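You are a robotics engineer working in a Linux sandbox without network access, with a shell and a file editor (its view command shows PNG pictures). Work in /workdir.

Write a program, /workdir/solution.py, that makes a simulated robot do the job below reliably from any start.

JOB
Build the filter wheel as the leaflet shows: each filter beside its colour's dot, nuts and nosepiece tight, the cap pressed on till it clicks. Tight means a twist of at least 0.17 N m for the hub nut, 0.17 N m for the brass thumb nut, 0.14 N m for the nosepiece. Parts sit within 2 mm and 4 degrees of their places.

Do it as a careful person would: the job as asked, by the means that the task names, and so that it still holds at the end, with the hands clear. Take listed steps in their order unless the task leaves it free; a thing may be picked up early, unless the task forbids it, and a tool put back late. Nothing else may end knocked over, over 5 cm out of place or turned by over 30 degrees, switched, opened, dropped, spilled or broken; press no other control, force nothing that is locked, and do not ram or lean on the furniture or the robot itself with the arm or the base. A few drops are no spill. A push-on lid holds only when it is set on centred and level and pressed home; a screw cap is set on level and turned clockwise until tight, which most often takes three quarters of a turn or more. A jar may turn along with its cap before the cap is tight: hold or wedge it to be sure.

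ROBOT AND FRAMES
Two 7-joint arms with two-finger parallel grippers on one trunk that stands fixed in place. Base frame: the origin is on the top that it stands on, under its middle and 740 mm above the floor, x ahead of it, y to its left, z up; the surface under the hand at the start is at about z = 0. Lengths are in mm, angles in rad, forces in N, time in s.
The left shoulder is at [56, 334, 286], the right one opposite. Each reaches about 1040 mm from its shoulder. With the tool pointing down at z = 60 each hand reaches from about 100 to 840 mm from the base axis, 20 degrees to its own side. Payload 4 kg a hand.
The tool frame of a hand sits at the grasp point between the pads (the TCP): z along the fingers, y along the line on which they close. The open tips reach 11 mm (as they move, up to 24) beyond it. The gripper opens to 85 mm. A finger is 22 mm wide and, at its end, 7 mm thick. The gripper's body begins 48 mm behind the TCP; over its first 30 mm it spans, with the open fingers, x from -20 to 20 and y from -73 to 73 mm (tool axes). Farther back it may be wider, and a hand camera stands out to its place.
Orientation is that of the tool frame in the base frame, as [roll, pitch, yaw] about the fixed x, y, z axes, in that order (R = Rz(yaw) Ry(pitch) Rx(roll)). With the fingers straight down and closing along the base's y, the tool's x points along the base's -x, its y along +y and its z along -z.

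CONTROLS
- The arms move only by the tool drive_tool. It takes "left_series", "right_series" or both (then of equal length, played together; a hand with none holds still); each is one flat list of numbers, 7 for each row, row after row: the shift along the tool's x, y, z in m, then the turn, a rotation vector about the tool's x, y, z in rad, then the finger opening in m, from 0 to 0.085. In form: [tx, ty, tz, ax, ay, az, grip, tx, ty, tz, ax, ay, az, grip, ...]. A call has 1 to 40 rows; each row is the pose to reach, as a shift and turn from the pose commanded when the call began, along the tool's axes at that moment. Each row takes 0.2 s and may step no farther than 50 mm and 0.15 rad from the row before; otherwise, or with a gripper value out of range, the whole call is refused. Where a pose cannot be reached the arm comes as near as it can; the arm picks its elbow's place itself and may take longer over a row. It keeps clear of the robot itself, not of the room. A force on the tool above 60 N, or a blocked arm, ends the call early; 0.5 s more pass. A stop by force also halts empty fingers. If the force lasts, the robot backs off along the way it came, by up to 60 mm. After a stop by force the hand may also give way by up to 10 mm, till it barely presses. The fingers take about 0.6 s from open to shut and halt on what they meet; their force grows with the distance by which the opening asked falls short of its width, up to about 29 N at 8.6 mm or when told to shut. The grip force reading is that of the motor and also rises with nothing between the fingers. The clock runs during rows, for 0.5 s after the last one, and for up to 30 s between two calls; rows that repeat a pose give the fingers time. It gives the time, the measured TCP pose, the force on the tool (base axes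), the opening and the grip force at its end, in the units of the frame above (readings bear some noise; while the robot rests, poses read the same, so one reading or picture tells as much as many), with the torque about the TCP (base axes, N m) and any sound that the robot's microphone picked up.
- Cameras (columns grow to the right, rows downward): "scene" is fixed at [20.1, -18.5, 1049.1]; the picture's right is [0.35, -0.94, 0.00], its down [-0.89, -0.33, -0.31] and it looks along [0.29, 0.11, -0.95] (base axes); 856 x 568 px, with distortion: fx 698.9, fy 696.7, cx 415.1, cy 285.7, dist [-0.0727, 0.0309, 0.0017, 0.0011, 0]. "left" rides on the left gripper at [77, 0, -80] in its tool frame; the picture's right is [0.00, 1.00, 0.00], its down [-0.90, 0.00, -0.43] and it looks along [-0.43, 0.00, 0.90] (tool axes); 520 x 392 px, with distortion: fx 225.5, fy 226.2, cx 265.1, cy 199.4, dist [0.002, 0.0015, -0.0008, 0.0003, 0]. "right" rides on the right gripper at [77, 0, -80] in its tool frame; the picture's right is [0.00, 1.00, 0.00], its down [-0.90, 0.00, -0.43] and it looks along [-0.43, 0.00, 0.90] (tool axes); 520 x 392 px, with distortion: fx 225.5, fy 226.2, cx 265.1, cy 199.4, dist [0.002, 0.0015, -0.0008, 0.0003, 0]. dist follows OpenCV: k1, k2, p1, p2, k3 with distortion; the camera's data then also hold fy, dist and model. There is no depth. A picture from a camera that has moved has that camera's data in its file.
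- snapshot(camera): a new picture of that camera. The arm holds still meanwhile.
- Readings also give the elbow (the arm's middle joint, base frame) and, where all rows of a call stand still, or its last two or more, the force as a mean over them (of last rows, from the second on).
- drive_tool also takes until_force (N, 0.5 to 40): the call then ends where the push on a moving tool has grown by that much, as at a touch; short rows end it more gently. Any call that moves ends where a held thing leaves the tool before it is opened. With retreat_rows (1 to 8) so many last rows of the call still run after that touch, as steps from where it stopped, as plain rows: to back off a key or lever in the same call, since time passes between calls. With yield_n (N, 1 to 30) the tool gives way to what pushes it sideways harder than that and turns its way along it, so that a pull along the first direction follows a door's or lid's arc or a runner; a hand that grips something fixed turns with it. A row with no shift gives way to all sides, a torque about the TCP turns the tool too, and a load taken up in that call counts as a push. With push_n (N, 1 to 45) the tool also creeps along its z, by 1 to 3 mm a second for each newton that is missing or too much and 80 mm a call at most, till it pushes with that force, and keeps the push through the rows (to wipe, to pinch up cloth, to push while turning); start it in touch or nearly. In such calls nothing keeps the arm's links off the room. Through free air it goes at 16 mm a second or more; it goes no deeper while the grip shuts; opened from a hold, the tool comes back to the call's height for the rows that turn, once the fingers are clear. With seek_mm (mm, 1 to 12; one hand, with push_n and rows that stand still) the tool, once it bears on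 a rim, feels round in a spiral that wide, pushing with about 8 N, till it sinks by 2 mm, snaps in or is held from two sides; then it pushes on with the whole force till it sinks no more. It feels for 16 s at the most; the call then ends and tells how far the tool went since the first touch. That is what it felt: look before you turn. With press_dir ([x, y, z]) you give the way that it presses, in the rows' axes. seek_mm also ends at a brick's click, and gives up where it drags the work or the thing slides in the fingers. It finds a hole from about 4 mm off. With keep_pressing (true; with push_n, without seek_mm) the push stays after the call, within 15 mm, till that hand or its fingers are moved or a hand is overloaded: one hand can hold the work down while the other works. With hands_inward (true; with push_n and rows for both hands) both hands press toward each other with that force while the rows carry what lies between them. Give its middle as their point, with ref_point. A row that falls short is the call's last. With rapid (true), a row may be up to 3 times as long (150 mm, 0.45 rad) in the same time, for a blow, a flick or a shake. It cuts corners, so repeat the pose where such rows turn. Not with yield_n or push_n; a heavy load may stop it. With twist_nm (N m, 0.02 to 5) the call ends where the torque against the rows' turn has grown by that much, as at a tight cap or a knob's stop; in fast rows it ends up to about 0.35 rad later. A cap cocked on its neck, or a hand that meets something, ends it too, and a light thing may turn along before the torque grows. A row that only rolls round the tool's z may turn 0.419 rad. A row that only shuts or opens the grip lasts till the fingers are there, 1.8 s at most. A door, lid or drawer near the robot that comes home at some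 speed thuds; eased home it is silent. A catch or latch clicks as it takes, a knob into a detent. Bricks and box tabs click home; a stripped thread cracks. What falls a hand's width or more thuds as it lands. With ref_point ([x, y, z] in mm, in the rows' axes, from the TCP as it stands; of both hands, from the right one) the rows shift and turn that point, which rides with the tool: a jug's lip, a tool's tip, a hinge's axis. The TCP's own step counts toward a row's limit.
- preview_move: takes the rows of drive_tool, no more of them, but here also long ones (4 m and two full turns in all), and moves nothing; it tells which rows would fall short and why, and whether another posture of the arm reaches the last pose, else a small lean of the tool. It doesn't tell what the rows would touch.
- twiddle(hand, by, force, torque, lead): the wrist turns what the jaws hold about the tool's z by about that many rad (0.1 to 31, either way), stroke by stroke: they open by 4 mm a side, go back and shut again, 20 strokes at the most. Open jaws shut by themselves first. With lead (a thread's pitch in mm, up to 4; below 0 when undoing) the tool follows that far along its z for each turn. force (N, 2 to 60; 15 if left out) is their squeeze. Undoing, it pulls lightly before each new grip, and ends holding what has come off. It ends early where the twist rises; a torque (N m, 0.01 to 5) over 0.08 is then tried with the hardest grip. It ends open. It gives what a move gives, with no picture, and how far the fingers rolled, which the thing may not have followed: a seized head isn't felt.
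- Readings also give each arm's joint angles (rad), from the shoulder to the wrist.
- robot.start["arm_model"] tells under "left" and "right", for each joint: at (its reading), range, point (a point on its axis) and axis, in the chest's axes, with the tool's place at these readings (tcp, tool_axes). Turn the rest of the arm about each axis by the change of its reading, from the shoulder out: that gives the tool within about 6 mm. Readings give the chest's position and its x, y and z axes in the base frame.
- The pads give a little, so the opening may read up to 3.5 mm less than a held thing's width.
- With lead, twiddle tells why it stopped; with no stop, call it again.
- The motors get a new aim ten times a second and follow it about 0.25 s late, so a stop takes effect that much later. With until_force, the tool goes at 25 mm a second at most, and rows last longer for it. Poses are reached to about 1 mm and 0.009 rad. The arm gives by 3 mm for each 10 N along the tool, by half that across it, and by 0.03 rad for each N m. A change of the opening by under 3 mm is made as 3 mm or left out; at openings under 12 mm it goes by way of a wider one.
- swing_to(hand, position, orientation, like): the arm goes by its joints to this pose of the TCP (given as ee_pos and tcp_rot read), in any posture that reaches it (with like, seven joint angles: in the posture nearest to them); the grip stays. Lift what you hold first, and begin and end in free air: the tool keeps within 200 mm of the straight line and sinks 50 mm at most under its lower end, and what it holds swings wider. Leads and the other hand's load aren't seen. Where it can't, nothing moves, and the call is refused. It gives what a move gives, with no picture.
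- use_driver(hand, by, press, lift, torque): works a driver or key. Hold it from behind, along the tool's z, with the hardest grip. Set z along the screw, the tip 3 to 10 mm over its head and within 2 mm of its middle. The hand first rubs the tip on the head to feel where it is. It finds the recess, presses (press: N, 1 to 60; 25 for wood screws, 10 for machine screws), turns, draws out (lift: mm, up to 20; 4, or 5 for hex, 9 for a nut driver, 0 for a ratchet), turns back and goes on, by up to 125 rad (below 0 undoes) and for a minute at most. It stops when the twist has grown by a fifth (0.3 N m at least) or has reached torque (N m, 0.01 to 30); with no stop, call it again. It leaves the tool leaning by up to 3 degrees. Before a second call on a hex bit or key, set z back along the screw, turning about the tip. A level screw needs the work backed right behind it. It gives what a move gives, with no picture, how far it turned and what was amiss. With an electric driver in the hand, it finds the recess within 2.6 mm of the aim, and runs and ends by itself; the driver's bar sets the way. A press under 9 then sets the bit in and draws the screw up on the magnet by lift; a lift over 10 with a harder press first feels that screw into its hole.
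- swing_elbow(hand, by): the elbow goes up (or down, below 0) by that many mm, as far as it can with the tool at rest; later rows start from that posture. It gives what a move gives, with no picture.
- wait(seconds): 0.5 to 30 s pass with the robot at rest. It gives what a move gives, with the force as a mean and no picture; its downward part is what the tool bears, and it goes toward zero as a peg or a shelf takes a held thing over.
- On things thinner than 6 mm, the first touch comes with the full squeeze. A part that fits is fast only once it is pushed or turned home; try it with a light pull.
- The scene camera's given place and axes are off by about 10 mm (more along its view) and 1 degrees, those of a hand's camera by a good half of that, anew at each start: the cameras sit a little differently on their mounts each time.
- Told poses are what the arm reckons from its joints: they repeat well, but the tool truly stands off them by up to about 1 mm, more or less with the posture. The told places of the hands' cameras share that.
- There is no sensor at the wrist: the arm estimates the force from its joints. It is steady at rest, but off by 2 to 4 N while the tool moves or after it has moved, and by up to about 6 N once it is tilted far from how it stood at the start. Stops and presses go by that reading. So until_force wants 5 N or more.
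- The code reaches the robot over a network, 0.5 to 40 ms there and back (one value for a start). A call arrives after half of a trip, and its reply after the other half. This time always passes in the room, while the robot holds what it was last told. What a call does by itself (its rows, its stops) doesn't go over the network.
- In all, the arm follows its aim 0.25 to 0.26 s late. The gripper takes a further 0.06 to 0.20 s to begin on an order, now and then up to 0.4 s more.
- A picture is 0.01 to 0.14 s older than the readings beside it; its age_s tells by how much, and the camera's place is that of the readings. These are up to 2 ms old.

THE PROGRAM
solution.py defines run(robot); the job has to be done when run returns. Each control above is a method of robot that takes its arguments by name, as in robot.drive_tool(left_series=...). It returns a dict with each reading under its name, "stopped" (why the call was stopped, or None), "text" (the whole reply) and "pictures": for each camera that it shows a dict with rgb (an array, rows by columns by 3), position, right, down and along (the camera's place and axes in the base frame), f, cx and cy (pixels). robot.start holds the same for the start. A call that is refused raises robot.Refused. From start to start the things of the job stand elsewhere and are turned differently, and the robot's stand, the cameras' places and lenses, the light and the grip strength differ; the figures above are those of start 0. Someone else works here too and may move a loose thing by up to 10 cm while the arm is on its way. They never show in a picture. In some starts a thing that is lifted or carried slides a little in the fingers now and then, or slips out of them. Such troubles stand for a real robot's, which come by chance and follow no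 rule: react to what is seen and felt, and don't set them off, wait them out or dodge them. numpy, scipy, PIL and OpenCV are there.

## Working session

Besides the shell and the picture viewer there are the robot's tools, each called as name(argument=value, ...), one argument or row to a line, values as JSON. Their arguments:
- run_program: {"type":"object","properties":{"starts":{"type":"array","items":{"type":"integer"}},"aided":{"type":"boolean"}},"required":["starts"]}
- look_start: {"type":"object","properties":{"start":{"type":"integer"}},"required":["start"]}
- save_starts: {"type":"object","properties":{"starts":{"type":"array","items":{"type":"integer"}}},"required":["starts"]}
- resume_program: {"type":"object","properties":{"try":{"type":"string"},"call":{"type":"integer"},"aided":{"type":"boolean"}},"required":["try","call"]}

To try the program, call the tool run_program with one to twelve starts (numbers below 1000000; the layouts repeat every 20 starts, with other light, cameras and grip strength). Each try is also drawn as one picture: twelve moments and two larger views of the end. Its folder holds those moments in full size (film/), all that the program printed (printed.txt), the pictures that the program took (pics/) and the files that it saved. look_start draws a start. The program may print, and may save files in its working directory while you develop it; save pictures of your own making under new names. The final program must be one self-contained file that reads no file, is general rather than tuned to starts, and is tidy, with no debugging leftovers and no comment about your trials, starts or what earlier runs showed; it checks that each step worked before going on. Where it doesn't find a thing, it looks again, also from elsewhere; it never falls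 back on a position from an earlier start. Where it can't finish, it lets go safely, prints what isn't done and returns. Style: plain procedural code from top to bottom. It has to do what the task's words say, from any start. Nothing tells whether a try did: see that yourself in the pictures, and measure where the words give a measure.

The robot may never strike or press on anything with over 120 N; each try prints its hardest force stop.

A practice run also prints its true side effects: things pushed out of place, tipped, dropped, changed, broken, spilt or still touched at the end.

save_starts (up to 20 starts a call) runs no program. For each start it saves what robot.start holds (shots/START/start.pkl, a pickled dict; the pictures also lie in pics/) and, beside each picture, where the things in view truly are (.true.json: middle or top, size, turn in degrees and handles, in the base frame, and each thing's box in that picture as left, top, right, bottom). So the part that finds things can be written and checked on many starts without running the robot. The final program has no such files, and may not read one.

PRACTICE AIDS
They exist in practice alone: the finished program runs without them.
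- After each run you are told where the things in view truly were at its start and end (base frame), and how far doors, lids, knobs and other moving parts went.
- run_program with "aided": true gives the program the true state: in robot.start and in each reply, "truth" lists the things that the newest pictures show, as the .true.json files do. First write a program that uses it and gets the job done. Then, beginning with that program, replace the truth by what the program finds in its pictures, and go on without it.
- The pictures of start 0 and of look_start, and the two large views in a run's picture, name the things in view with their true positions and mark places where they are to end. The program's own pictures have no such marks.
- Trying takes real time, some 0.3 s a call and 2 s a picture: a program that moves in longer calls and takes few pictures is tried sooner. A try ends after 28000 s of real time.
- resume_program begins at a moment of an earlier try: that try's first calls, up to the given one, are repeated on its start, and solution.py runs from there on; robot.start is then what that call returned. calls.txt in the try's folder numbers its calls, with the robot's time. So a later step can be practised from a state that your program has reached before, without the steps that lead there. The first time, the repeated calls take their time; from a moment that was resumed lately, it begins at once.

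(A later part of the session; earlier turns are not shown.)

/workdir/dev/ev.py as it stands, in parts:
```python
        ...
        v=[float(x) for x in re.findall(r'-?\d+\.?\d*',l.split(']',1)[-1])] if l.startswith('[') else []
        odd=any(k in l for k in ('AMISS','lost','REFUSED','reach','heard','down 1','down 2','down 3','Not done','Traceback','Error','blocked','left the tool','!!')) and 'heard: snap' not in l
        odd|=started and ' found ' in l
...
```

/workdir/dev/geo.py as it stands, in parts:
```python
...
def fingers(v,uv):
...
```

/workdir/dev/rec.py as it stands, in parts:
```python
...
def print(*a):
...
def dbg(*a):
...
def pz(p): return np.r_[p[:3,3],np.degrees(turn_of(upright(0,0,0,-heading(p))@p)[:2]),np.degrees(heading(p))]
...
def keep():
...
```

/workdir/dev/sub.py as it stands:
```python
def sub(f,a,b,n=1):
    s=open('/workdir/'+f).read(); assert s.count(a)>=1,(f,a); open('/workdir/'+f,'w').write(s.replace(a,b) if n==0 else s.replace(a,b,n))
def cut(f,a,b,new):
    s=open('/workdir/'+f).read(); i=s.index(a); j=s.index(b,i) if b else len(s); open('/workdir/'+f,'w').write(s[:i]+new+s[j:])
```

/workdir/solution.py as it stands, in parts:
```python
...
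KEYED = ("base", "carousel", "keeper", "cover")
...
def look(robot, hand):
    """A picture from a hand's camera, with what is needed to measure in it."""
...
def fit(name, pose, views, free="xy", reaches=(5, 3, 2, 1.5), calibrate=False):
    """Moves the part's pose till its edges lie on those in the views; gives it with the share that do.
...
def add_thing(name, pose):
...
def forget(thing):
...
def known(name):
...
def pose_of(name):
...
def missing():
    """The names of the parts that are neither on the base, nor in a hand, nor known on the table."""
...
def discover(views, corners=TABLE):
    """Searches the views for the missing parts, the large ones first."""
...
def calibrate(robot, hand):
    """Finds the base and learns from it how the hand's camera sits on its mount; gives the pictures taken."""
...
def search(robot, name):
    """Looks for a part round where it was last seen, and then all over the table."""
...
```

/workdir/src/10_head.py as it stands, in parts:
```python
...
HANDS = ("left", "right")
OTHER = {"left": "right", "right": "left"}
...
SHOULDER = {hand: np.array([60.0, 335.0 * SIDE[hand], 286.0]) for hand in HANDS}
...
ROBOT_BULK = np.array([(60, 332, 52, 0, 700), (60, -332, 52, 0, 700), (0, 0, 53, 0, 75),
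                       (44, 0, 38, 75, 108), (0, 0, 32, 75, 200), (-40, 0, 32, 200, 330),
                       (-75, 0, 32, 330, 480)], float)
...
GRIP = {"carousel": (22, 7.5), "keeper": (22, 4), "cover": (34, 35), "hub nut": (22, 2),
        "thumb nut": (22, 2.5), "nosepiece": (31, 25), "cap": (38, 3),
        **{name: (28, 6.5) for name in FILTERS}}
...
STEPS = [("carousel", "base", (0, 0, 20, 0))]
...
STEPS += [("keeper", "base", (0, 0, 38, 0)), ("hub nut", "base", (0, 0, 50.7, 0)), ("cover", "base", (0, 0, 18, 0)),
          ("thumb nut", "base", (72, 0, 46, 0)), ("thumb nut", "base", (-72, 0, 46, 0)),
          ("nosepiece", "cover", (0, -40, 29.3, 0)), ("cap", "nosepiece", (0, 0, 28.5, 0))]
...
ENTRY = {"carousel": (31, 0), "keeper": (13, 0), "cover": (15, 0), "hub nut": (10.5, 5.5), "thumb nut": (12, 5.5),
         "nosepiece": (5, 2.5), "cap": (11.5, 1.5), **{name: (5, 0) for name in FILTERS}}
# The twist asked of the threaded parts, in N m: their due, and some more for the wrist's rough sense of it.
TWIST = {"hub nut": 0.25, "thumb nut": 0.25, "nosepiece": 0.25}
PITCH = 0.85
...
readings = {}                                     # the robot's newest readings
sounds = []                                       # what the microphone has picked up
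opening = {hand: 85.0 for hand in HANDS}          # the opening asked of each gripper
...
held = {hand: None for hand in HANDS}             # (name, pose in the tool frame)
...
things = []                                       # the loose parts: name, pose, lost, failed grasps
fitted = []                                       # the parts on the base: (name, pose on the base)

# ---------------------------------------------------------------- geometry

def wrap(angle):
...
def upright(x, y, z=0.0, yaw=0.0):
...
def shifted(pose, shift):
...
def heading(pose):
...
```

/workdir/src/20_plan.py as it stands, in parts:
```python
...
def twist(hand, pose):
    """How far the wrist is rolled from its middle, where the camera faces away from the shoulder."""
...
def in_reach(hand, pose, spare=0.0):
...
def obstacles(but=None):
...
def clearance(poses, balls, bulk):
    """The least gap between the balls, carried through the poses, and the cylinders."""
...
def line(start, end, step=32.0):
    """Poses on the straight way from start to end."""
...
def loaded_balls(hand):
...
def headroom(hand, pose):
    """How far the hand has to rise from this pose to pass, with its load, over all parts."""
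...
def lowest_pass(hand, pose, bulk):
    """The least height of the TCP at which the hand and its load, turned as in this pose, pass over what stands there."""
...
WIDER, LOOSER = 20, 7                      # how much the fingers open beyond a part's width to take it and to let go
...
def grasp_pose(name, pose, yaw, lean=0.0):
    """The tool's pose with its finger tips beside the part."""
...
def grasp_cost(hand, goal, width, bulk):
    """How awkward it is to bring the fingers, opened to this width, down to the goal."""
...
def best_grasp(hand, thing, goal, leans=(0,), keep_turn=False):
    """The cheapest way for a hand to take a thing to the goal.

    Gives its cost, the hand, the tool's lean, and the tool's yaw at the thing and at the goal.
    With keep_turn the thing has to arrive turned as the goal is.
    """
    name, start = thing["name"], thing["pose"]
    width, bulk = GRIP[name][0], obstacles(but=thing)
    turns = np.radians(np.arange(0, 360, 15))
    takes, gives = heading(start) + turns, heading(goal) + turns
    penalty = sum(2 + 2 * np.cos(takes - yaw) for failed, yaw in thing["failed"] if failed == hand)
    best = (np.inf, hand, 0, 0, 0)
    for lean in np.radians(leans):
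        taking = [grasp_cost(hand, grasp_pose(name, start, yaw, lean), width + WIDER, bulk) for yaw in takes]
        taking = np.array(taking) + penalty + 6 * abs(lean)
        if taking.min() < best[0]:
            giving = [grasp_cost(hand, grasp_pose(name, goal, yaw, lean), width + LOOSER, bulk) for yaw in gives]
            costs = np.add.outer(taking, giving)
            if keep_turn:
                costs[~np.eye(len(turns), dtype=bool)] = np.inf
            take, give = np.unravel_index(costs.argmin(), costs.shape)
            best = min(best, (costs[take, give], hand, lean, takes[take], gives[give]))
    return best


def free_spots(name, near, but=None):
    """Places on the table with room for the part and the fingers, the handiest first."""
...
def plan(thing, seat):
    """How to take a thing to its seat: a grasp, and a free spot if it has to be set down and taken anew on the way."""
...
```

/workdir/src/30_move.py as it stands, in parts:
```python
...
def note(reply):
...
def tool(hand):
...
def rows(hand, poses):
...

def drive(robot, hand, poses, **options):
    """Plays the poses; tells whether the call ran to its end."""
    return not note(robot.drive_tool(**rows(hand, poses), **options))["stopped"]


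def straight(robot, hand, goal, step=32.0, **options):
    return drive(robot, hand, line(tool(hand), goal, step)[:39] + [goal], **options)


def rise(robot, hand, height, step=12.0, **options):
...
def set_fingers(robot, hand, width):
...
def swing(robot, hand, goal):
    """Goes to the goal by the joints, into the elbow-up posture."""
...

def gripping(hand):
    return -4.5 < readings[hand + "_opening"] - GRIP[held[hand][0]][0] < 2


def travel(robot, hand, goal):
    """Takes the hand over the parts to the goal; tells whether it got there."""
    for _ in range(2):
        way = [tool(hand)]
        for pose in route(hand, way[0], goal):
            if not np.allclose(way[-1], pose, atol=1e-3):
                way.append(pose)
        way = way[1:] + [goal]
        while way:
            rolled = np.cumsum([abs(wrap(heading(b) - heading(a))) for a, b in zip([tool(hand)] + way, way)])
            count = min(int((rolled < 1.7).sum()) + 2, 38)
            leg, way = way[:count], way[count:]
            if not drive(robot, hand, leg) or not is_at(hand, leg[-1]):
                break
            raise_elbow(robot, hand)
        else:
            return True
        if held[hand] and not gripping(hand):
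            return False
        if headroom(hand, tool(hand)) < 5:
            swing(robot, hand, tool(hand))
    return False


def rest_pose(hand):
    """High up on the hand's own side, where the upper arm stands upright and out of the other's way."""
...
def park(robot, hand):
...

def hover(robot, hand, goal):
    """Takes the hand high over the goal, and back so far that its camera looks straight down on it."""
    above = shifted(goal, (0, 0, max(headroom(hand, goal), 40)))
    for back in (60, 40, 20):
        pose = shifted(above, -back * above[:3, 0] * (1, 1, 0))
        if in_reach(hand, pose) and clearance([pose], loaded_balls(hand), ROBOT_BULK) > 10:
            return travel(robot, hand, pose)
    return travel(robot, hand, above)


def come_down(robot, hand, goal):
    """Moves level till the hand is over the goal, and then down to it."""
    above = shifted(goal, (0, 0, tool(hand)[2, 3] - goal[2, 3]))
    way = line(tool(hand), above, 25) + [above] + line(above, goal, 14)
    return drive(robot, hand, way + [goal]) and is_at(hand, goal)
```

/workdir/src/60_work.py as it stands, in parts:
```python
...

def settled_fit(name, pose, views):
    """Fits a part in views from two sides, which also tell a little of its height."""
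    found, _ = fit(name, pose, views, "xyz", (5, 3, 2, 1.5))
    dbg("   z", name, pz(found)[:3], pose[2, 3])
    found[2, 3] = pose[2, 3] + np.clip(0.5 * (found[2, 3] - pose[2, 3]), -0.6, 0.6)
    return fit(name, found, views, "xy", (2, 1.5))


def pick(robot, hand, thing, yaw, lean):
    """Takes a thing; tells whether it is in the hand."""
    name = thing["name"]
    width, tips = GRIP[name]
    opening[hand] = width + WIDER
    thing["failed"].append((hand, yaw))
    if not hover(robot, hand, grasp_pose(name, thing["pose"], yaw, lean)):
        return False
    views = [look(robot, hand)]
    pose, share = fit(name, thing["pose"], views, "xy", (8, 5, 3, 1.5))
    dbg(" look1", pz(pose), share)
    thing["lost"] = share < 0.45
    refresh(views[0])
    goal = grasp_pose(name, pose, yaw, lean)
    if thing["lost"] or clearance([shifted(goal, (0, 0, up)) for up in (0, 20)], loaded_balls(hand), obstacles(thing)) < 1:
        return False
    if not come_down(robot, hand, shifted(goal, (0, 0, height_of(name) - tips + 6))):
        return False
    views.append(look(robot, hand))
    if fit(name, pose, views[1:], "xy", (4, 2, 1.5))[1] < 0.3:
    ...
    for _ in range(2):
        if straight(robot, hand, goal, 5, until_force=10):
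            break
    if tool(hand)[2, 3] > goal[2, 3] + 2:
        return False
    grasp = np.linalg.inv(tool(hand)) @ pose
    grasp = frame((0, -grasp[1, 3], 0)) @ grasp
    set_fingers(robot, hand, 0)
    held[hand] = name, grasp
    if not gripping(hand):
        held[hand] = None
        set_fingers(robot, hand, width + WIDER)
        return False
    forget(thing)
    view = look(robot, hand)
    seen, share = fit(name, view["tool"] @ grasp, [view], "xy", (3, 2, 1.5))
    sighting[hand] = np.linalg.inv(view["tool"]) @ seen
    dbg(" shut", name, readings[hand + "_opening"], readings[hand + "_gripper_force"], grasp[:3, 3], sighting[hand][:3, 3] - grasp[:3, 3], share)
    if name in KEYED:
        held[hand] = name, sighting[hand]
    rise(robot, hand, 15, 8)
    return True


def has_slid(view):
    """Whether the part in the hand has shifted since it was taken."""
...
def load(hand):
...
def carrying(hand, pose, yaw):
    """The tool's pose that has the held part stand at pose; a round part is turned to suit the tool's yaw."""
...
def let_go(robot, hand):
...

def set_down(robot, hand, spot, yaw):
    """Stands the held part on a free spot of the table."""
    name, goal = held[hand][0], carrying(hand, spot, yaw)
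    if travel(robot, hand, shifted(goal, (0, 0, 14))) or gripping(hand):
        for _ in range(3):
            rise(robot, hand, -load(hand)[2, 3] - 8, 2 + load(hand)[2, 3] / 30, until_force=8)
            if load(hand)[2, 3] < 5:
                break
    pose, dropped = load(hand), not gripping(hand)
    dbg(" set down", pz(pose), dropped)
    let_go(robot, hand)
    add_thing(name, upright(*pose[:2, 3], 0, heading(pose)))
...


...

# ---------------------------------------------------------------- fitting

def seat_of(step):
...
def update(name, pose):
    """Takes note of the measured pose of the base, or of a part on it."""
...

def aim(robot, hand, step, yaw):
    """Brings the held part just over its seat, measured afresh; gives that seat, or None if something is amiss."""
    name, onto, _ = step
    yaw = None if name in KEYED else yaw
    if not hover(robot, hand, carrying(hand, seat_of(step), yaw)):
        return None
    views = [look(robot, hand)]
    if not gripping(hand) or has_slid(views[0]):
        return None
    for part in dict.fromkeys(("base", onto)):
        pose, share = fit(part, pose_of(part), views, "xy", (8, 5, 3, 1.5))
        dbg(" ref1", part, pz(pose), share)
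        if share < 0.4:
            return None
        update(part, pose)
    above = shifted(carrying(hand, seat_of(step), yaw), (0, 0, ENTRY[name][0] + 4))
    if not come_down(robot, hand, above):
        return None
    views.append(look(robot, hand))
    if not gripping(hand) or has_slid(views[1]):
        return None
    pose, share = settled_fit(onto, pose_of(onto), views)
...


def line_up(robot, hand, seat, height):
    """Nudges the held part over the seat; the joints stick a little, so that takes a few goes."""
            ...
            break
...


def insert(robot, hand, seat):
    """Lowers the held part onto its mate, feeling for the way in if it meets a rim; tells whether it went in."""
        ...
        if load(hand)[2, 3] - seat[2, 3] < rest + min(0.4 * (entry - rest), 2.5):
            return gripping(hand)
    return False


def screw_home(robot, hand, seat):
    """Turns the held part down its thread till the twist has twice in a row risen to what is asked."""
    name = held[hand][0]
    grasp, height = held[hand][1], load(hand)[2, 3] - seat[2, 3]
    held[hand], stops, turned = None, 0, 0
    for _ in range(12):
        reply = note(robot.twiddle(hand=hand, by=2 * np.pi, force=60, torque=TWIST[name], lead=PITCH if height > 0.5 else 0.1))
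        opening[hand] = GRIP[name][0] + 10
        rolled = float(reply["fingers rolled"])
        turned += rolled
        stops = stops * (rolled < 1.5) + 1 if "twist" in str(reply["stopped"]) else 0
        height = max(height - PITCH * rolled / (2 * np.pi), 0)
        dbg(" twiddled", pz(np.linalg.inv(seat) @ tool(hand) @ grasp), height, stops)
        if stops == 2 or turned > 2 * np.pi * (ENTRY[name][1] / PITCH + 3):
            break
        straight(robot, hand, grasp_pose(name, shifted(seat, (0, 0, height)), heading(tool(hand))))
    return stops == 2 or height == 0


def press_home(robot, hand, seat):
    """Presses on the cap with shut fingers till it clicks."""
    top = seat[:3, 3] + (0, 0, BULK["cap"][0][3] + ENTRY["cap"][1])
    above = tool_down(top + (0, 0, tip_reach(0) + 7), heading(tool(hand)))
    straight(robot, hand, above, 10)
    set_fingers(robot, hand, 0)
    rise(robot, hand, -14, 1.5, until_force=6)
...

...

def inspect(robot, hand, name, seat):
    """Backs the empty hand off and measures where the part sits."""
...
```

```bash
cd /workdir && cp -r src src_016 && python3 - <<'E'
exec(open('dev/sub.py').read())
sub('src/10_head.py','''("thumb nut", "base", (72, 0, 46, 0)), ("thumb nut", "base", (-72, 0, 46, 0)),''','''("thumb nut", "cover", (72, 0, 28, 0)), ("thumb nut", "cover", (-72, 0, 28, 0)),''')
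cut('src/10_head.py','# The twist asked','PITCH','''# The twist that makes the threaded parts tight, in N m, and the pitch of their threads.
TIGHT = {"hub nut": 0.17, "thumb nut": 0.17, "nosepiece": 0.14}
''')
sub('src/10_head.py','''# ---------------------------------------------------------------- geometry
''','''class Slipped(Exception):
    """The held part has left the fingers."""


# ---------------------------------------------------------------- geometry
''')
sub('src/20_plan.py','sum(2 + 2 * np.cos(takes - yaw)','sum(4 + 2 * np.cos(takes - yaw)')
# moving
cut('src/30_move.py','def drive(','def straight','''def gripping(hand, width):
    return -4.5 < readings[hand + "_opening"] - width < 2


def drive(robot, hand, poses, **options):
    """Plays the poses; tells whether the call ran to its end."""
    stopped = note(robot.drive_tool(**rows(hand, poses), **options))["stopped"]
    if held[hand] and ("left the tool" in str(stopped) or not gripping(hand, GRIP[held[hand][0]][0])):
        raise Slipped
    return not stopped


''')
cut('src/30_move.py','def gripping(hand):','def travel','')
sub('src/30_move.py','''        if held[hand] and not gripping(hand):
            return False
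''','')
cut('src/30_move.py','def hover(','def come_down','''def hover(robot, hand, goal, height=40.0):
    """Takes the hand at least this high over the goal, and back so far that its camera looks straight down on it."""
    above = shifted(goal, (0, 0, height if held[hand] else max(headroom(hand, goal), height)))
    for back in (60, 40, 20, 0):
        pose = shifted(above, -back * above[:3, 0] * (1, 1, 0))
        if in_reach(hand, pose) and clearance([pose], loaded_balls(hand), ROBOT_BULK) > 10:
            break
    if held[hand]:
        floor = max(lowest_pass(hand, way, obstacles()[len(ROBOT_BULK):]) for way in [pose] + line(pose, above, 10))
        pose[2, 3] = max(pose[2, 3], floor)
    return travel(robot, hand, pose)


''')
W='src/60_work.py'
cut(W,'def settled_fit','def pick','''def settled_fit(name, pose, views):
    """Fits a part in views from two sides, which also tell a little of its height."""
    found, _ = fit(name, pose, views, "xyz", (5, 3, 2, 1.5))
    dbg("   z", name, pz(found)[:3], pose[2, 3])
    return fit(name, shifted(pose, (0, 0, np.clip(0.5 * (found[2, 3] - pose[2, 3]), -0.6, 0.6))), views, "xy", (4, 2, 1.5))


''')
sub(W,'thing["lost"] = share < 0.45','thing["lost"] = share < 0.33')
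sub(W,'''    held[hand] = name, grasp
    if not gripping(hand):
        held[hand] = None
        set_fingers(robot, hand, width + WIDER)
        return False
    forget(thing)
''','''    if not gripping(hand, width):
        set_fingers(robot, hand, width + WIDER)
        return False
    held[hand] = name, grasp
    forget(thing)
''')
cut(W,'def set_down','# ---------------------------------------------------------------- fitting','''def give_up(robot, hand):
    """Takes note that the part which was in this hand has fallen somewhere under it."""
    add_thing(held[hand][0], upright(*load(hand)[:2, 3]))
    things[-1]["lost"] = True
    dbg(" SLIPPED", held[hand][0], pz(load(hand)))
    let_go(robot, hand)


def lower(robot, hand):
    """Lowers the held part till it stands, and lets go of it."""
    for _ in range(2):
        rise(robot, hand, -load(hand)[2, 3] - 8, 2 + load(hand)[2, 3] / 30, until_force=8)
        if load(hand)[2, 3] < 5:
            break
    name, pose = held[hand][0], load(hand)
    dbg(" set down", pz(pose))
    let_go(robot, hand)
    add_thing(name, upright(*pose[:2, 3], pose[2, 3] * (pose[2, 3] > 8), heading(pose)))
    rise(robot, hand, 20)


def set_aside(robot, hand, wishes=()):
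    """Stands the held part on the table: as wished (spot and tool's yaw) if it can, else on the nearest free spot."""
    name, bulk, options = held[hand][0], obstacles(), list(wishes)
    for spot in free_spots(name, load(hand)):
        out = spot[:2, 3] - SHOULDER[hand][:2]
        yaws = np.arctan2(out[1], out[0]) + np.radians(np.arange(-90, 91, 30))
        cost, yaw = min((grasp_cost(hand, carrying(hand, spot, yaw), GRIP[name][0] + WIDER, bulk), yaw) for yaw in yaws)
        if cost < 4:
            options.append((spot, yaw))
        if len(options) == 3:
            break
    for spot, yaw in options:
        if travel(robot, hand, shifted(carrying(hand, spot, yaw), (0, 0, 14))):
            break
    lower(robot, hand)


''')
cut(W,'def aim(','def line_up','''def aim(robot, hand, step, yaw):
    """Brings the held part just over its seat, measured afresh; gives that seat, or None if something is amiss."""
    name, onto, _ = step
    yaw, height = None if name in KEYED else yaw, ENTRY[name][0] + 4
    if not hover(robot, hand, carrying(hand, seat_of(step), yaw), height):
        return None
    views = [look(robot, hand)]
    pose, share = fit(onto, pose_of(onto), views, "xy", (8, 5, 3, 1.5))
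    dbg(" ref1", onto, pz(pose), share)
    if has_slid(views[0]) or share < 0.4:
        return None
    update(onto, pose)
    if not come_down(robot, hand, shifted(carrying(hand, seat_of(step), yaw), (0, 0, height))):
        return None
    views.append(look(robot, hand))
    pose, share = settled_fit(onto, pose, views)
    dbg(" ref2", onto, pz(pose), share)
    return None if has_slid(views[1]) or share < 0.4 else pose @ upright(*step[2])


''')
sub(W,'''            return gripping(hand)
    return False''','''            return True
    return False''')
cut(W,'def screw_home','def press_home','''def screw_home(robot, hand, seat):
    """Turns the held part down its thread till the twist has twice in a row risen to what is asked.

    A good margin over the twist that is due is asked first, and less where the fingers slip before that.
    """
    name = held[hand][0]
    grasp, height = held[hand][1], load(hand)[2, 3] - seat[2, 3]
    held[hand], stops, margin = None, 0, 0.09
    for _ in range(16):
        reply = note(robot.twiddle(hand=hand, by=2 * np.pi, force=60, torque=TIGHT[name] + margin,
                                   lead=PITCH if height > 0.5 else 0.1))
        opening[hand] = GRIP[name][0] + 10
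        rolled, stopped = float(reply["fingers rolled"]), "twist" in str(reply["stopped"])
        stops = stops * (rolled < 1.5) + 1 if stopped else 0
        if height == 0 and not stopped:
            margin -= 0.02
        height = max(height - PITCH * rolled / (2 * np.pi), 0)
        dbg(" twiddled", pz(np.linalg.inv(seat) @ tool(hand) @ grasp), height, stops, margin)
        if stops == 2 or margin < 0:
            break
        straight(robot, hand, grasp_pose(name, shifted(seat, (0, 0, height)), heading(tool(hand))))
    return stops == 2


''')
cut(W,'def inspect',None,'''def inspect(robot, hand, step, seat):
    """Backs the empty hand off and measures the part; gives its pose, and how far that is off its place."""
    name, onto, place = step
    above = grasp_pose(name, seat, heading(tool(hand)))
    straight(robot, hand, shifted(above, (0, 0, 35)), 12)
    views = [look(robot, hand)]
    hover(robot, hand, above, 60)
    views.append(look(robot, hand))
    pose, share = fit(name, seat, views, "xyz", (6, 4, 2, 1.5))
    error = np.linalg.inv(seat) @ pose
    dbg(" placed", name, pz(error), share)
    return pose, share > 0.15 and np.abs(error[:3, 3]).max() < 3.5 and abs(heading(error)) < 0.045


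def attempt(robot, step):
    """One go at a step; tells whether the part is on, or gives None where another go may help."""
    name = step[0]
    if not known(name) and not search(robot, name):
        return False
    choices = [(*plan(thing, seat_of(step)), thing) for thing in known(name)]
    (cost, hand, lean, take, give), spot, thing = min(choices, key=lambda choice: choice[0][0])
    dbg("=====", name, hand, cost, "lean", lean, "twist", twist(hand, grasp_pose(name, thing["pose"], take, lean)), "spot", None if spot is None else spot[:2, 3])
    if not np.isfinite(cost):
        return False
    park(robot, OTHER[hand])
    if not pick(robot, hand, thing, take, lean):
        return None
    if spot is not None:
        return set_aside(robot, hand, [(spot, give)])
    seat = aim(robot, hand, step, give)
    sounds.clear()
    if seat is None or not insert(robot, hand, seat):
        dbg(" AMISS")
        return set_aside(robot, hand)
    if name in TIGHT:
        home = screw_home(robot, hand, seat)
    else:
        let_go(robot, hand)
        home = name != "cap" or press_home(robot, hand, seat)
    pose, in_place = inspect(robot, hand, step, seat)
    if name in TIGHT or home and in_place:
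        fitted.append((name, np.linalg.inv(pose_of("base")) @ seat))
        return home and in_place
    dbg(" !! not in place")
    add_thing(name, pose)
    return None


def do_step(robot, step):
    """Fits one part; tells whether it is on."""
    for _ in range(12):
        try:
            done = attempt(robot, step)
        except Slipped:
            give_up(robot, "left" if held["left"] else "right")
        else:
            if done is not None:
                return done
    return False


def run(robot):
    note(robot.start)
    views = []
    for hand in HANDS:
        swing(robot, hand, rest_pose(hand))
    for hand in HANDS:
        views += calibrate(robot, hand)
        park(robot, hand)
    discover(views)
    for name in missing():
        search(robot, name)
    for step in STEPS:
        keep()
        if not do_step(robot, step):
            print("Not done:", step[0])
            break
    for hand in HANDS:
        park(robot, hand)
''')
E
cat > dev/fast.py <<'E'
# development only: no screwing, no pressing
STEPS[:] = [s for s in STEPS if s[0] != "hub nut"]
def screw_home(robot, hand, seat):
    let_go(robot, hand); return True
def press_home(robot, hand, seat): return True
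STEPS[-1] = ("cap", "nosepiece", (0, 0, 28.5, 0))
STEPS[-2] = ("nosepiece", "cover", (0, -40, 31.5, 0))
ENTRY["nosepiece"] = (3, 0.5)
_inspect = inspect
def inspect(robot, hand, step, seat):
    return _inspect(robot, hand, step, shifted(seat, (0, 0, 5.5 * (step[0] == "thumb nut"))))
E
./mk.sh src/[1-6]*.py dev/fast.py dev/rec.py; python3 -m pyflakes solution.py 2>/dev/null | head
```

```text
ok 1320 lines
```

run_program(
  starts=[41,43,44,46,47,48,49,50],
  aided=true,
)

```text
start 41: the program ran to its end; ended at 524 s after 331 calls; force stops 0; side effects: none; picture: runs/017_start41/film.png
truly, at the start (base frame, mm): drive base middle [402.0, -40.0, 31.0], turned -76.0 degrees; filter carousel middle [443.0, 160.0, 9.0], turned 90.0 degrees; red filter middle [259.0, 152.0, 8.0], turned -121.0 degrees; orange filter middle [317.0, 111.0, 8.0], turned -12.0 degrees; yellow filter middle [293.0, 257.0, 8.0], turned 158.0 degrees; green filter middle [226.0, -69.0, 8.0], turned -137.0 degrees; blue filter middle [145.0, 115.0, 8.0], turned 26.0 degrees; purple filter middle [348.0, 245.0, 8.0], turned 128.0 degrees; black keeper plate middle [190.0, -223.0, 7.0], turned 165.0 degrees; red wheel cover middle [446.0, -249.0, 24.0], turned -91.0 degrees; hub nut middle [215.0, -408.0, 6.0], turned 58.0 degrees; brass thumb nut middle [290.0, -360.0, 6.0], turned -101.0 degrees; brass thumb nut middle [343.0, -385.0, 6.0], turned -82.0 degrees; nosepiece middle [394.0, 310.0, 20.0], turned 77.0 degrees; yellow dust cap middle [359.0, -503.0, 7.0], turned -143.0 degrees; filter wheel leaflet middle [650.0, -37.0, 133.0], turned -88.0 degrees
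truly, at the end (base frame, mm): drive base middle [402.0, -40.0, 31.0], turned -76.0 degrees; red filter middle [364.0, -50.0, 29.0], turned -122.0 degrees; black keeper plate middle [402.0, -41.0, 45.0], turned -76.0 degrees; red wheel cover middle [402.0, -40.0, 42.0], turned -76.0 degrees; hub nut middle [215.0, -408.0, 6.0], turned 58.0 degrees; brass thumb nut middle [385.0, 30.0, 58.0], turned -73.0 degrees; brass thumb nut middle [420.0, -110.0, 58.0], turned 37.0 degrees; nosepiece middle [363.0, -49.0, 69.0], turned 61.0 degrees; yellow dust cap middle [364.0, -49.0, 87.0], turned -145.0 degrees
cpu 40.0

start 43: the program ran to its end; ended at 640 s after 398 calls; force stops 0; side effects: none; picture: runs/017_start43/film.png
truly, at the start (base frame, mm): drive base middle [358.0, 30.0, 31.0], turned -91.0 degrees; filter carousel middle [426.0, 301.0, 9.0], turned 168.0 degrees; orange filter middle [280.0, 170.0, 8.0], turned 168.0 degrees; yellow filter middle [322.0, 260.0, 8.0], turned 49.0 degrees; green filter middle [206.0, 76.0, 8.0], turned 116.0 degrees; blue filter middle [254.0, 329.0, 8.0], turned 43.0 degrees; purple filter middle [192.0, 146.0, 8.0], turned -164.0 degrees; black keeper plate middle [162.0, -97.0, 7.0], turned -131.0 degrees; red wheel cover middle [407.0, -152.0, 24.0], turned -88.0 degrees; hub nut middle [349.0, -315.0, 6.0], turned -63.0 degrees; brass thumb nut middle [298.0, -192.0, 6.0], turned -24.0 degrees; brass thumb nut middle [222.0, -349.0, 6.0], turned -49.0 degrees; nosepiece middle [286.0, 384.0, 20.0], turned -10.0 degrees; yellow dust cap middle [416.0, -287.0, 7.0], turned 60.0 degrees; filter wheel leaflet middle [609.0, 50.0, 133.0], turned -90.0 degrees
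truly, at the end (base frame, mm): drive base middle [358.0, 30.0, 31.0], turned -91.0 degrees; red filter middle [318.0, 31.0, 29.0], turned -59.0 degrees; black keeper plate middle [358.0, 30.0, 45.0], turned -91.0 degrees; red wheel cover middle [358.0, 30.0, 42.0], turned -91.0 degrees; hub nut middle [349.0, -315.0, 6.0], turned -63.0 degrees; brass thumb nut middle [356.0, -42.0, 58.0], turned 35.0 degrees; brass thumb nut middle [359.0, 102.0, 58.0], turned 41.0 degrees; nosepiece middle [318.0, 31.0, 69.0], turned -41.0 degrees; yellow dust cap middle [318.0, 31.0, 87.0], turned 103.0 degrees
cpu 41.7

start 44: the program ran to its end; ended at 529 s after 348 calls; force stops 0; side effects: none; picture: runs/017_start44/film.png
truly, at the start (base frame, mm): drive base middle [274.0, -99.0, 31.0], turned -46.0 degrees; filter carousel middle [502.0, 328.0, 9.0], turned -85.0 degrees; red filter middle [267.0, 138.0, 8.0], turned -17.0 degrees; orange filter middle [346.0, 41.0, 8.0], turned -175.0 degrees; yellow filter middle [321.0, 322.0, 8.0], turned -122.0 degrees; green filter middle [389.0, 148.0, 8.0], turned -73.0 degrees; purple filter middle [349.0, 247.0, 8.0], turned 41.0 degrees; black keeper plate middle [186.0, -345.0, 7.0], turned -3.0 degrees; red wheel cover middle [466.0, -187.0, 24.0], turned -86.0 degrees; hub nut middle [230.0, -247.0, 6.0], turned -94.0 degrees; brass thumb nut middle [347.0, -241.0, 6.0], turned 43.0 degrees; brass thumb nut middle [338.0, -289.0, 6.0], turned -76.0 degrees; nosepiece middle [381.0, 383.0, 20.0], turned -66.0 degrees; yellow dust cap middle [641.0, -319.0, 7.0], turned 177.0 degrees; filter wheel leaflet middle [659.0, 0.0, 133.0], turned -90.0 degrees
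truly, at the end (base frame, mm): drive base middle [274.0, -99.0, 31.0], turned -46.0 degrees; red filter middle [245.0, -127.0, 29.0], turned -48.0 degrees; black keeper plate middle [274.0, -99.0, 45.0], turned -45.0 degrees; red wheel cover middle [275.0, -99.0, 42.0], turned -46.0 degrees; hub nut middle [230.0, -247.0, 6.0], turned -94.0 degrees; brass thumb nut middle [324.0, -150.0, 58.0], turned 26.0 degrees; brass thumb nut middle [224.0, -47.0, 58.0], turned 1.0 degrees; nosepiece middle [246.0, -127.0, 69.0], turned 174.0 degrees; yellow dust cap middle [246.0, -127.0, 87.0], turned -79.0 degrees
cpu 40.7

start 46: the program ran to its end; ended at 499 s after 344 calls; force stops 0; side effects: none; picture: runs/017_start46/film.png
truly, at the start (base frame, mm): drive base middle [258.0, -47.0, 31.0], turned 173.0 degrees; filter carousel middle [451.0, 11.0, 9.0], turned 44.0 degrees; red filter middle [112.0, 152.0, 8.0], turned -76.0 degrees; orange filter middle [343.0, 124.0, 8.0], turned -84.0 degrees; yellow filter middle [407.0, 218.0, 8.0], turned 75.0 degrees; green filter middle [224.0, 204.0, 8.0], turned -84.0 degrees; blue filter middle [236.0, 345.0, 8.0], turned 43.0 degrees; purple filter middle [257.0, 73.0, 8.0], turned -96.0 degrees; black keeper plate middle [288.0, -205.0, 7.0], turned 96.0 degrees; red wheel cover middle [464.0, -192.0, 24.0], turned -91.0 degrees; hub nut middle [133.0, -271.0, 6.0], turned -115.0 degrees; brass thumb nut middle [318.0, -307.0, 6.0], turned -53.0 degrees; brass thumb nut middle [424.0, -369.0, 6.0], turned -55.0 degrees; nosepiece middle [468.0, 263.0, 20.0], turned 114.0 degrees; yellow dust cap middle [487.0, -328.0, 7.0], turned 159.0 degrees; filter wheel leaflet middle [659.0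, 0.0, 133.0], turned -90.0 degrees
truly, at the end (base frame, mm): drive base middle [258.0, -47.0, 31.0], turned 173.0 degrees; red filter middle [263.0, -7.0, 29.0], turned -97.0 degrees; black keeper plate middle [258.0, -47.0, 45.0], turned 173.0 degrees; red wheel cover middle [258.0, -47.0, 42.0], turned 173.0 degrees; hub nut middle [133.0, -271.0, 6.0], turned -115.0 degrees; brass thumb nut middle [187.0, -38.0, 58.0], turned -56.0 degrees; brass thumb nut middle [330.0, -55.0, 58.0], turned -60.0 degrees; nosepiece middle [262.0, -7.0, 69.0], turned 59.0 degrees; yellow dust cap middle [262.0, -8.0, 87.0], turned 152.0 degrees
cpu 39.5

start 47: the program ran to its end; ended at 490 s after 327 calls; force stops 0; side effects: none; picture: runs/017_start47/film.png
truly, at the start (base frame, mm): drive base middle [414.0, -10.0, 31.0], turned -94.0 degrees; filter carousel middle [462.0, 191.0, 9.0], turned -69.0 degrees; red filter middle [237.0, 83.0, 8.0], turned 126.0 degrees; orange filter middle [304.0, 93.0, 8.0], turned -106.0 degrees; yellow filter middle [366.0, 307.0, 8.0], turned -113.0 degrees; green filter middle [320.0, 150.0, 8.0], turned -71.0 degrees; blue filter middle [193.0, 277.0, 8.0], turned 159.0 degrees; purple filter middle [174.0, 160.0, 8.0], turned 137.0 degrees; black keeper plate middle [83.0, -148.0, 7.0], turned 76.0 degrees; red wheel cover middle [480.0, -239.0, 24.0], turned -91.0 degrees; hub nut middle [325.0, -316.0, 6.0], turned 101.0 degrees; brass thumb nut middle [346.0, -222.0, 6.0], turned -76.0 degrees; brass thumb nut middle [302.0, -399.0, 6.0], turned 69.0 degrees; nosepiece middle [537.0, 377.0, 20.0], turned -138.0 degrees; yellow dust cap middle [409.0, -366.0, 7.0], turned 21.0 degrees; filter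 wheel leaflet middle [659.0, 0.0, 133.0], turned -90.0 degrees
truly, at the end (base frame, mm): drive base middle [414.0, -10.0, 31.0], turned -94.0 degrees; red filter middle [374.0, -6.0, 29.0], turned 106.0 degrees; black keeper plate middle [415.0, -10.0, 45.0], turned -94.0 degrees; red wheel cover middle [414.0, -9.0, 42.0], turned -94.0 degrees; hub nut middle [325.0, -316.0, 6.0], turned 101.0 degrees; brass thumb nut middle [409.0, -81.0, 58.0], turned -20.0 degrees; brass thumb nut middle [420.0, 62.0, 58.0], turned 167.0 degrees; nosepiece middle [375.0, -6.0, 69.0], turned 143.0 degrees; yellow dust cap middle [374.0, -6.0, 87.0], turned 77.0 degrees
cpu 38.4

start 48: the program ran to its end; ended at 560 s after 361 calls; force stops 0; side effects: none; picture: runs/017_start48/film.png
truly, at the start (base frame, mm): drive base middle [370.0, 55.0, 31.0], turned -159.0 degrees; filter carousel middle [413.0, 272.0, 9.0], turned -17.0 degrees; red filter middle [97.0, 244.0, 8.0], turned 44.0 degrees; orange filter middle [183.0, 145.0, 8.0], turned -29.0 degrees; yellow filter middle [251.0, 357.0, 8.0], turned 98.0 degrees; green filter middle [181.0, 196.0, 8.0], turned -101.0 degrees; blue filter middle [143.0, 321.0, 8.0], turned 93.0 degrees; purple filter middle [240.0, 271.0, 8.0], turned -3.0 degrees; black keeper plate middle [169.0, -13.0, 7.0], turned 59.0 degrees; red wheel cover middle [415.0, -148.0, 24.0], turned 105.0 degrees; hub nut middle [267.0, -149.0, 6.0], turned -69.0 degrees; brass thumb nut middle [195.0, -200.0, 6.0], turned -110.0 degrees; brass thumb nut middle [225.0, -307.0, 6.0], turned -114.0 degrees; nosepiece middle [309.0, 467.0, 20.0], turned -123.0 degrees; yellow dust cap middle [367.0, -320.0, 7.0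], turned -176.0 degrees; filter wheel leaflet middle [609.0, 50.0, 133.0], turned -90.0 degrees
truly, at the end (base frame, mm): drive base middle [370.0, 55.0, 31.0], turned -159.0 degrees; red filter middle [355.0, 93.0, 29.0], turned 110.0 degrees; black keeper plate middle [370.0, 55.0, 45.0], turned -159.0 degrees; red wheel cover middle [370.0, 55.0, 42.0], turned -159.0 degrees; hub nut middle [267.0, -149.0, 6.0], turned -69.0 degrees; brass thumb nut middle [303.0, 29.0, 58.0], turned -14.0 degrees; brass thumb nut middle [437.0, 81.0, 58.0], turned -20.0 degrees; nosepiece middle [356.0, 92.0, 69.0], turned 139.0 degrees; yellow dust cap middle [356.0, 93.0, 87.0], turned -125.0 degrees
cpu 40.6

start 49: the program ran to its end; ended at 622 s after 396 calls; force stops 0; side effects: none; picture: runs/017_start49/film.png
truly, at the start (base frame, mm): drive base middle [270.0, -42.0, 31.0], turned -90.0 degrees; filter carousel middle [366.0, 198.0, 9.0], turned 73.0 degrees; red filter middle [52.0, 170.0, 8.0], turned 103.0 degrees; orange filter middle [155.0, 34.0, 8.0], turned 158.0 degrees; yellow filter middle [179.0, 177.0, 8.0], turned -103.0 degrees; green filter middle [174.0, 96.0, 8.0], turned 86.0 degrees; blue filter middle [228.0, 295.0, 8.0], turned 21.0 degrees; purple filter middle [318.0, 91.0, 8.0], turned 104.0 degrees; black keeper plate middle [104.0, -157.0, 7.0], turned -28.0 degrees; red wheel cover middle [372.0, -254.0, 24.0], turned -92.0 degrees; hub nut middle [206.0, -189.0, 6.0], turned 1.0 degrees; brass thumb nut middle [219.0, -253.0, 6.0], turned -125.0 degrees; brass thumb nut middle [263.0, -251.0, 6.0], turned -162.0 degrees; nosepiece middle [248.0, 367.0, 20.0], turned 110.0 degrees; yellow dust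 cap middle [420.0, -446.0, 7.0], turned 6.0 degrees; filter wheel leaflet middle [559.0, 0.0, 133.0], turned -90.0 degrees
truly, at the end (base frame, mm): drive base middle [269.0, -41.0, 31.0], turned -89.0 degrees; red wheel cover middle [270.0, -42.0, 42.0], turned -89.0 degrees; hub nut middle [206.0, -189.0, 6.0], turned 1.0 degrees; brass thumb nut middle [270.0, -113.0, 58.0], turned -125.0 degrees; brass thumb nut middle [269.0, 31.0, 58.0], turned -176.0 degrees; nosepiece middle [230.0, -42.0, 69.0], turned -30.0 degrees; yellow dust cap middle [230.0, -42.0, 87.0], turned 74.0 degrees
cpu 43.2

start 50: the program ran to its end; ended at 539 s after 345 calls; force stops 0; side effects: none; picture: runs/017_start50/film.png
truly, at the start (base frame, mm): drive base middle [273.0, -24.0, 31.0], turned -173.0 degrees; filter carousel middle [450.0, 178.0, 9.0], turned -98.0 degrees; red filter middle [131.0, 177.0, 8.0], turned 74.0 degrees; orange filter middle [397.0, 10.0, 8.0], turned -77.0 degrees; yellow filter middle [375.0, 311.0, 8.0], turned -77.0 degrees; green filter middle [290.0, 165.0, 8.0], turned 25.0 degrees; blue filter middle [92.0, 224.0, 8.0], turned -179.0 degrees; purple filter middle [352.0, 160.0, 8.0], turned 60.0 degrees; black keeper plate middle [246.0, -229.0, 7.0], turned 36.0 degrees; red wheel cover middle [454.0, -178.0, 24.0], turned -95.0 degrees; hub nut middle [268.0, -385.0, 6.0], turned 1.0 degrees; brass thumb nut middle [192.0, -382.0, 6.0], turned -43.0 degrees; brass thumb nut middle [318.0, -345.0, 6.0], turned -63.0 degrees; nosepiece middle [468.0, 390.0, 20.0], turned 15.0 degrees; yellow dust cap middle [481.0, -330.0, 7.0], turned 66.0 degrees; filter wheel leaflet middle [659.0, 0.0, 133.0],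 turned -90.0 degrees
truly, at the end (base frame, mm): drive base middle [272.0, -23.0, 31.0], turned -173.0 degrees; red filter middle [268.0, 17.0, 29.0], turned 51.0 degrees; black keeper plate middle [272.0, -24.0, 45.0], turned -173.0 degrees; red wheel cover middle [272.0, -24.0, 42.0], turned -173.0 degrees; hub nut middle [268.0, -385.0, 6.0], turned 1.0 degrees; brass thumb nut middle [344.0, -15.0, 58.0], turned 8.0 degrees; brass thumb nut middle [201.0, -32.0, 58.0], turned -59.0 degrees; nosepiece middle [267.0, 16.0, 69.0], turned -83.0 degrees; yellow dust cap middle [267.0, 15.0, 87.0], turned 59.0 degrees
cpu 40.3
```

```bash
cd /workdir && sed -i "s/'AMISS','lost'/'AMISS','SLIPPED','lost'/" dev/ev.py && python3 dev/ev.py 017 | cut -c1-170; cat > dev/stat.py <<'E'
import glob,re,sys,numpy as np,os,collections
np.set_printoptions(precision=2,suppress=True,linewidth=170)
D=collections.defaultdict(list)
for d in sorted(glob.glob('/workdir/runs/%s*'%sys.argv[1])):
    cur=''
    for l in open(d+'/debug.txt'):
        m=re.match(r'\[\d+\] ===== (.*?) (left|right)',l)
        if m: cur=re.sub(r'\w+ filter','filter',m.group(1))
        m=re.match(r'\[\d+\]\s+(placed|look1|look2|ref1|ref2|shut|in hand|down 0)(.*?)\[(.*)\] ?([\d.]*)',l)
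        if m and m.group(1)=='placed':
            v=[float(x) for x in m.group(3).split()];D[(m.group(1),cur)].append([np.hypot(v[0],v[1]),v[2],abs(v[5]),float(m.group(4))])
        elif m and m.group(1) in('ref1','ref2'): D[(m.group(1),cur)].append([float(m.group(4))])
for k in sorted(D):
    a=np.array(D[k]);print(k,len(a),'min',a.min(0),'med',np.median(a,0),'max',a.max(0))
E
python3 dev/stat.py 017
```

```text
== 017_start41
[187] ===== keeper left 3.16 lean 0.0 twist -0.75 spot None
     [208]  placed keeper [ 0.33  0.22 -0.56  0.    0.    0.4 ] 0.25
== 017_start43
[61] ===== red filter right 7.77 lean 0.0 twist -1.77 spot N
        #63 drive_tool t=146.5 right hand out of reach, approached as far as the arm can: row 34 (row 34: the arm would meet the robot's body; short by 6.0 mm and 0.0 rad
        #67 drive_tool t=150.0 right hand out of reach, approached as far as the arm can: row 3 (row 3: the arm would meet the robot's body; short by 12.0 mm and 0.0 rad)
[146] ===== purple filter right 4.22 lean 0.0 twist 0.01 spo
     [152]  lost at look2
     [155] found purple filter [156.84  54.04   0.     0.     0.     0.  ] 0.92
[197] ===== green filter right 4.18 lean 0.0 twist 0.08 spot
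     [217]  down 1 [-0.06  0.17  2.42  0.09  0.1  14.81] [-1.5, -2.1, 0.8]
     [218]  down 2 [-1.02  3.22 -1.58  0.06  0.22 13.78] [0.5, -7.0, 7.1]
[247] ===== cover right 0.94 lean 0.0 twist 0.34 spot None
     [258]    in hand [ 0.7   1.99  0.    0.   -0.   -1.23] 0.35 33.9
     [258]  AMISS
== 017_start44
[109] ===== yellow filter left 4.3 lean 0.0 twist 0.05 spot 
     [114]  lost at look2
     [116] found yellow filter [412.64 297.72   0.     0.     0.     0.  ] 0.92
[155] ===== blue filter right 7.79 lean 0.0 twist -2.04 spot
     [167]  AMISS
[191] ===== green filter left 3.85 lean 0.0 twist -0.01 spot
     [210]  placed green filter [-1.1  -1.19 -0.18  0.    0.   -0.  ] 0.73
[210] ===== keeper left 5.86 lean 0.0 twist 0.54 spot None
     [229]  placed keeper [ 0.43 -0.01  0.5   0.    0.    0.04] 0.22
[269] ===== thumb nut right 2.73 lean 0.0 twist 0.1 spot Non
        #278 drive_tool t=432.2 stopped in row 9 (right hand): the held thing left the tool
     [278]  SLIPPED thumb nut [ 274.5  -200.26   33.06   -0.23   -0.06   51.28]
     [281] found thumb nut [ 293.78 -230.74    0.      0.      0.      0.  ] 0.93
== 017_start46
[104] ===== yellow filter left 4.03 lean 0.0 twist 0.33 spot
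     [115]    in hand [ 1.26 -0.14  0.    0.   -0.    0.  ] 0.43 27.6
     [115]  AMISS
== 017_start47
[79] ===== orange filter left 4.23 lean 0.0 twist -0.53 spot
     [84]  lost at look2
     [86] found orange filter [312.89  22.83   0.     0.     0.     0.  ] 0.88
[166] ===== green filter left 4.34 lean 0.0 twist 0.09 spot 
        #176 drive_tool t=286.0 stopped in row 5 (left hand): the held thing left the tool
     [176]  SLIPPED green filter [405.49 116.46  13.72   0.36   0.26 -21.54]
     [179] found green filter [354.58 137.64   0.     0.     0.     0.  ] 0.92
[262] ===== thumb nut right 2.16 lean 0.0 twist -0.01 spot N
     [278]  down 1 [  -0.03   -0.15    5.71   -0.28    0.07 -164.56] [0.4, 0.6, 0.3]
== 017_start48
[41] ===== carousel left 2.08 lean 0.0 twist 0.93 spot None
     [45]  lost at look2
     [47] found carousel [427.66 215.33   0.     0.     0.   -15.29] 0.88
[230] ===== keeper left 2.33 lean 0.0 twist -1.11 spot None
     [253]  placed keeper [ 0.52  0.34 -0.97  0.    0.   -0.08] 0.23
== 017_start49
[258] ===== thumb nut left 4.26 lean 0.0 twist 0.78 spot Non
     [270]    in hand [-0.72  0.48  0.    0.    0.   -0.  ] 0.83 22.0
     [270]  AMISS
[327] ===== nosepiece right 0.87 lean 0.0 twist -0.04 spot N
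        #336 drive_tool t=531.5 stopped in row 3 (right hand): the held thing left the tool
     [336]  SLIPPED nosepiece [169.15 119.64  16.36  -0.29  -0.22 -90.66]
     [340] found nosepiece [177.1  120.28   0.     0.     0.     0.  ] 0.84
[363] ===== cap right 2.08 lean 0.0 twist 1.09 spot None
        #373 drive_tool t=590.3 stopped in row 13 (right hand): the held thing left the tool
     [373]  SLIPPED cap [ 352.46 -331.4    15.68   -0.08    0.08    5.1 ]
     [376] found cap [ 372.84 -357.19    0.      0.      0.      0.  ] 0.93
== 017_start50
[62] ===== red filter right 4.68 lean 0.0 twist 0.14 spot No
     [79]  down 1 [  -0.12   -0.22   -0.74   -0.06    0.29 -119.74] [2.3, 0.3, 0.9]
[307] ===== cap right 2.55 lean 0.0 twist 1.04 spot None
     [321]    in hand [ 0.88 -0.01  0.    0.    0.    0.  ] 0.35 37.9
     [321]  AMISS
('placed', 'cap') 8 min [0.3  0.45 0.   0.84] med [0.55 1.17 0.   0.87] max [0.86 1.35 0.   0.92]
('placed', 'carousel') 8 min [ 0.21 -0.27  0.1   0.82] med [ 0.34 -0.1   0.18  0.96] max [0.47 0.29 0.28 0.99]
('placed', 'cover') 8 min [ 0.19 -0.51  0.06  0.82] med [ 0.29 -0.28  0.31  0.86] max [0.53 0.24 0.51 0.92]
('placed', 'filter') 48 min [ 0.12 -1.94  0.    0.55] med [ 0.74 -0.26  0.    0.9 ] max [1.62 1.45 0.   0.96]
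('placed', 'keeper') 8 min [ 0.3  -0.97  0.02  0.22] med [ 0.45 -0.43  0.07  0.3 ] max [0.62 0.5  0.4  0.46]
('placed', 'nosepiece') 8 min [ 0.17 -0.93  0.    0.73] med [ 0.37 -0.52  0.    0.8 ] max [0.67 0.18 0.   0.88]
('placed', 'thumb nut') 16 min [ 0.12 -1.92  0.    0.8 ] med [ 0.48 -0.16  0.    0.87] max [1.02 0.64 0.   0.94]
('ref1', 'cap') 9 min [0.6] med [0.7] max [0.78]
('ref1', 'carousel') 8 min [0.88] med [0.92] max [0.96]
('ref1', 'cover') 9 min [0.85] med [0.89] max [0.92]
('ref1', 'filter') 50 min [0.71] med [0.94] max [0.98]
('ref1', 'keeper') 8 min [0.8] med [0.91] max [0.91]
('ref1', 'nosepiece') 8 min [0.77] med [0.93] max [0.96]
('ref1', 'thumb nut') 17 min [0.76] med [0.84] max [0.92]
('ref2', 'cap') 9 min [0.63] med [0.71] max [0.82]
('ref2', 'carousel') 8 min [0.85] med [0.92] max [0.97]
('ref2', 'cover') 8 min [0.85] med [0.91] max [0.94]
('ref2', 'filter') 48 min [0.74] med [0.93] max [0.99]
('ref2', 'keeper') 8 min [0.77] med [0.94] max [0.95]
('ref2', 'nosepiece') 8 min [0.76] med [0.92] max [0.95]
('ref2', 'thumb nut') 16 min [0.72] med [0.85] max [0.92]
```

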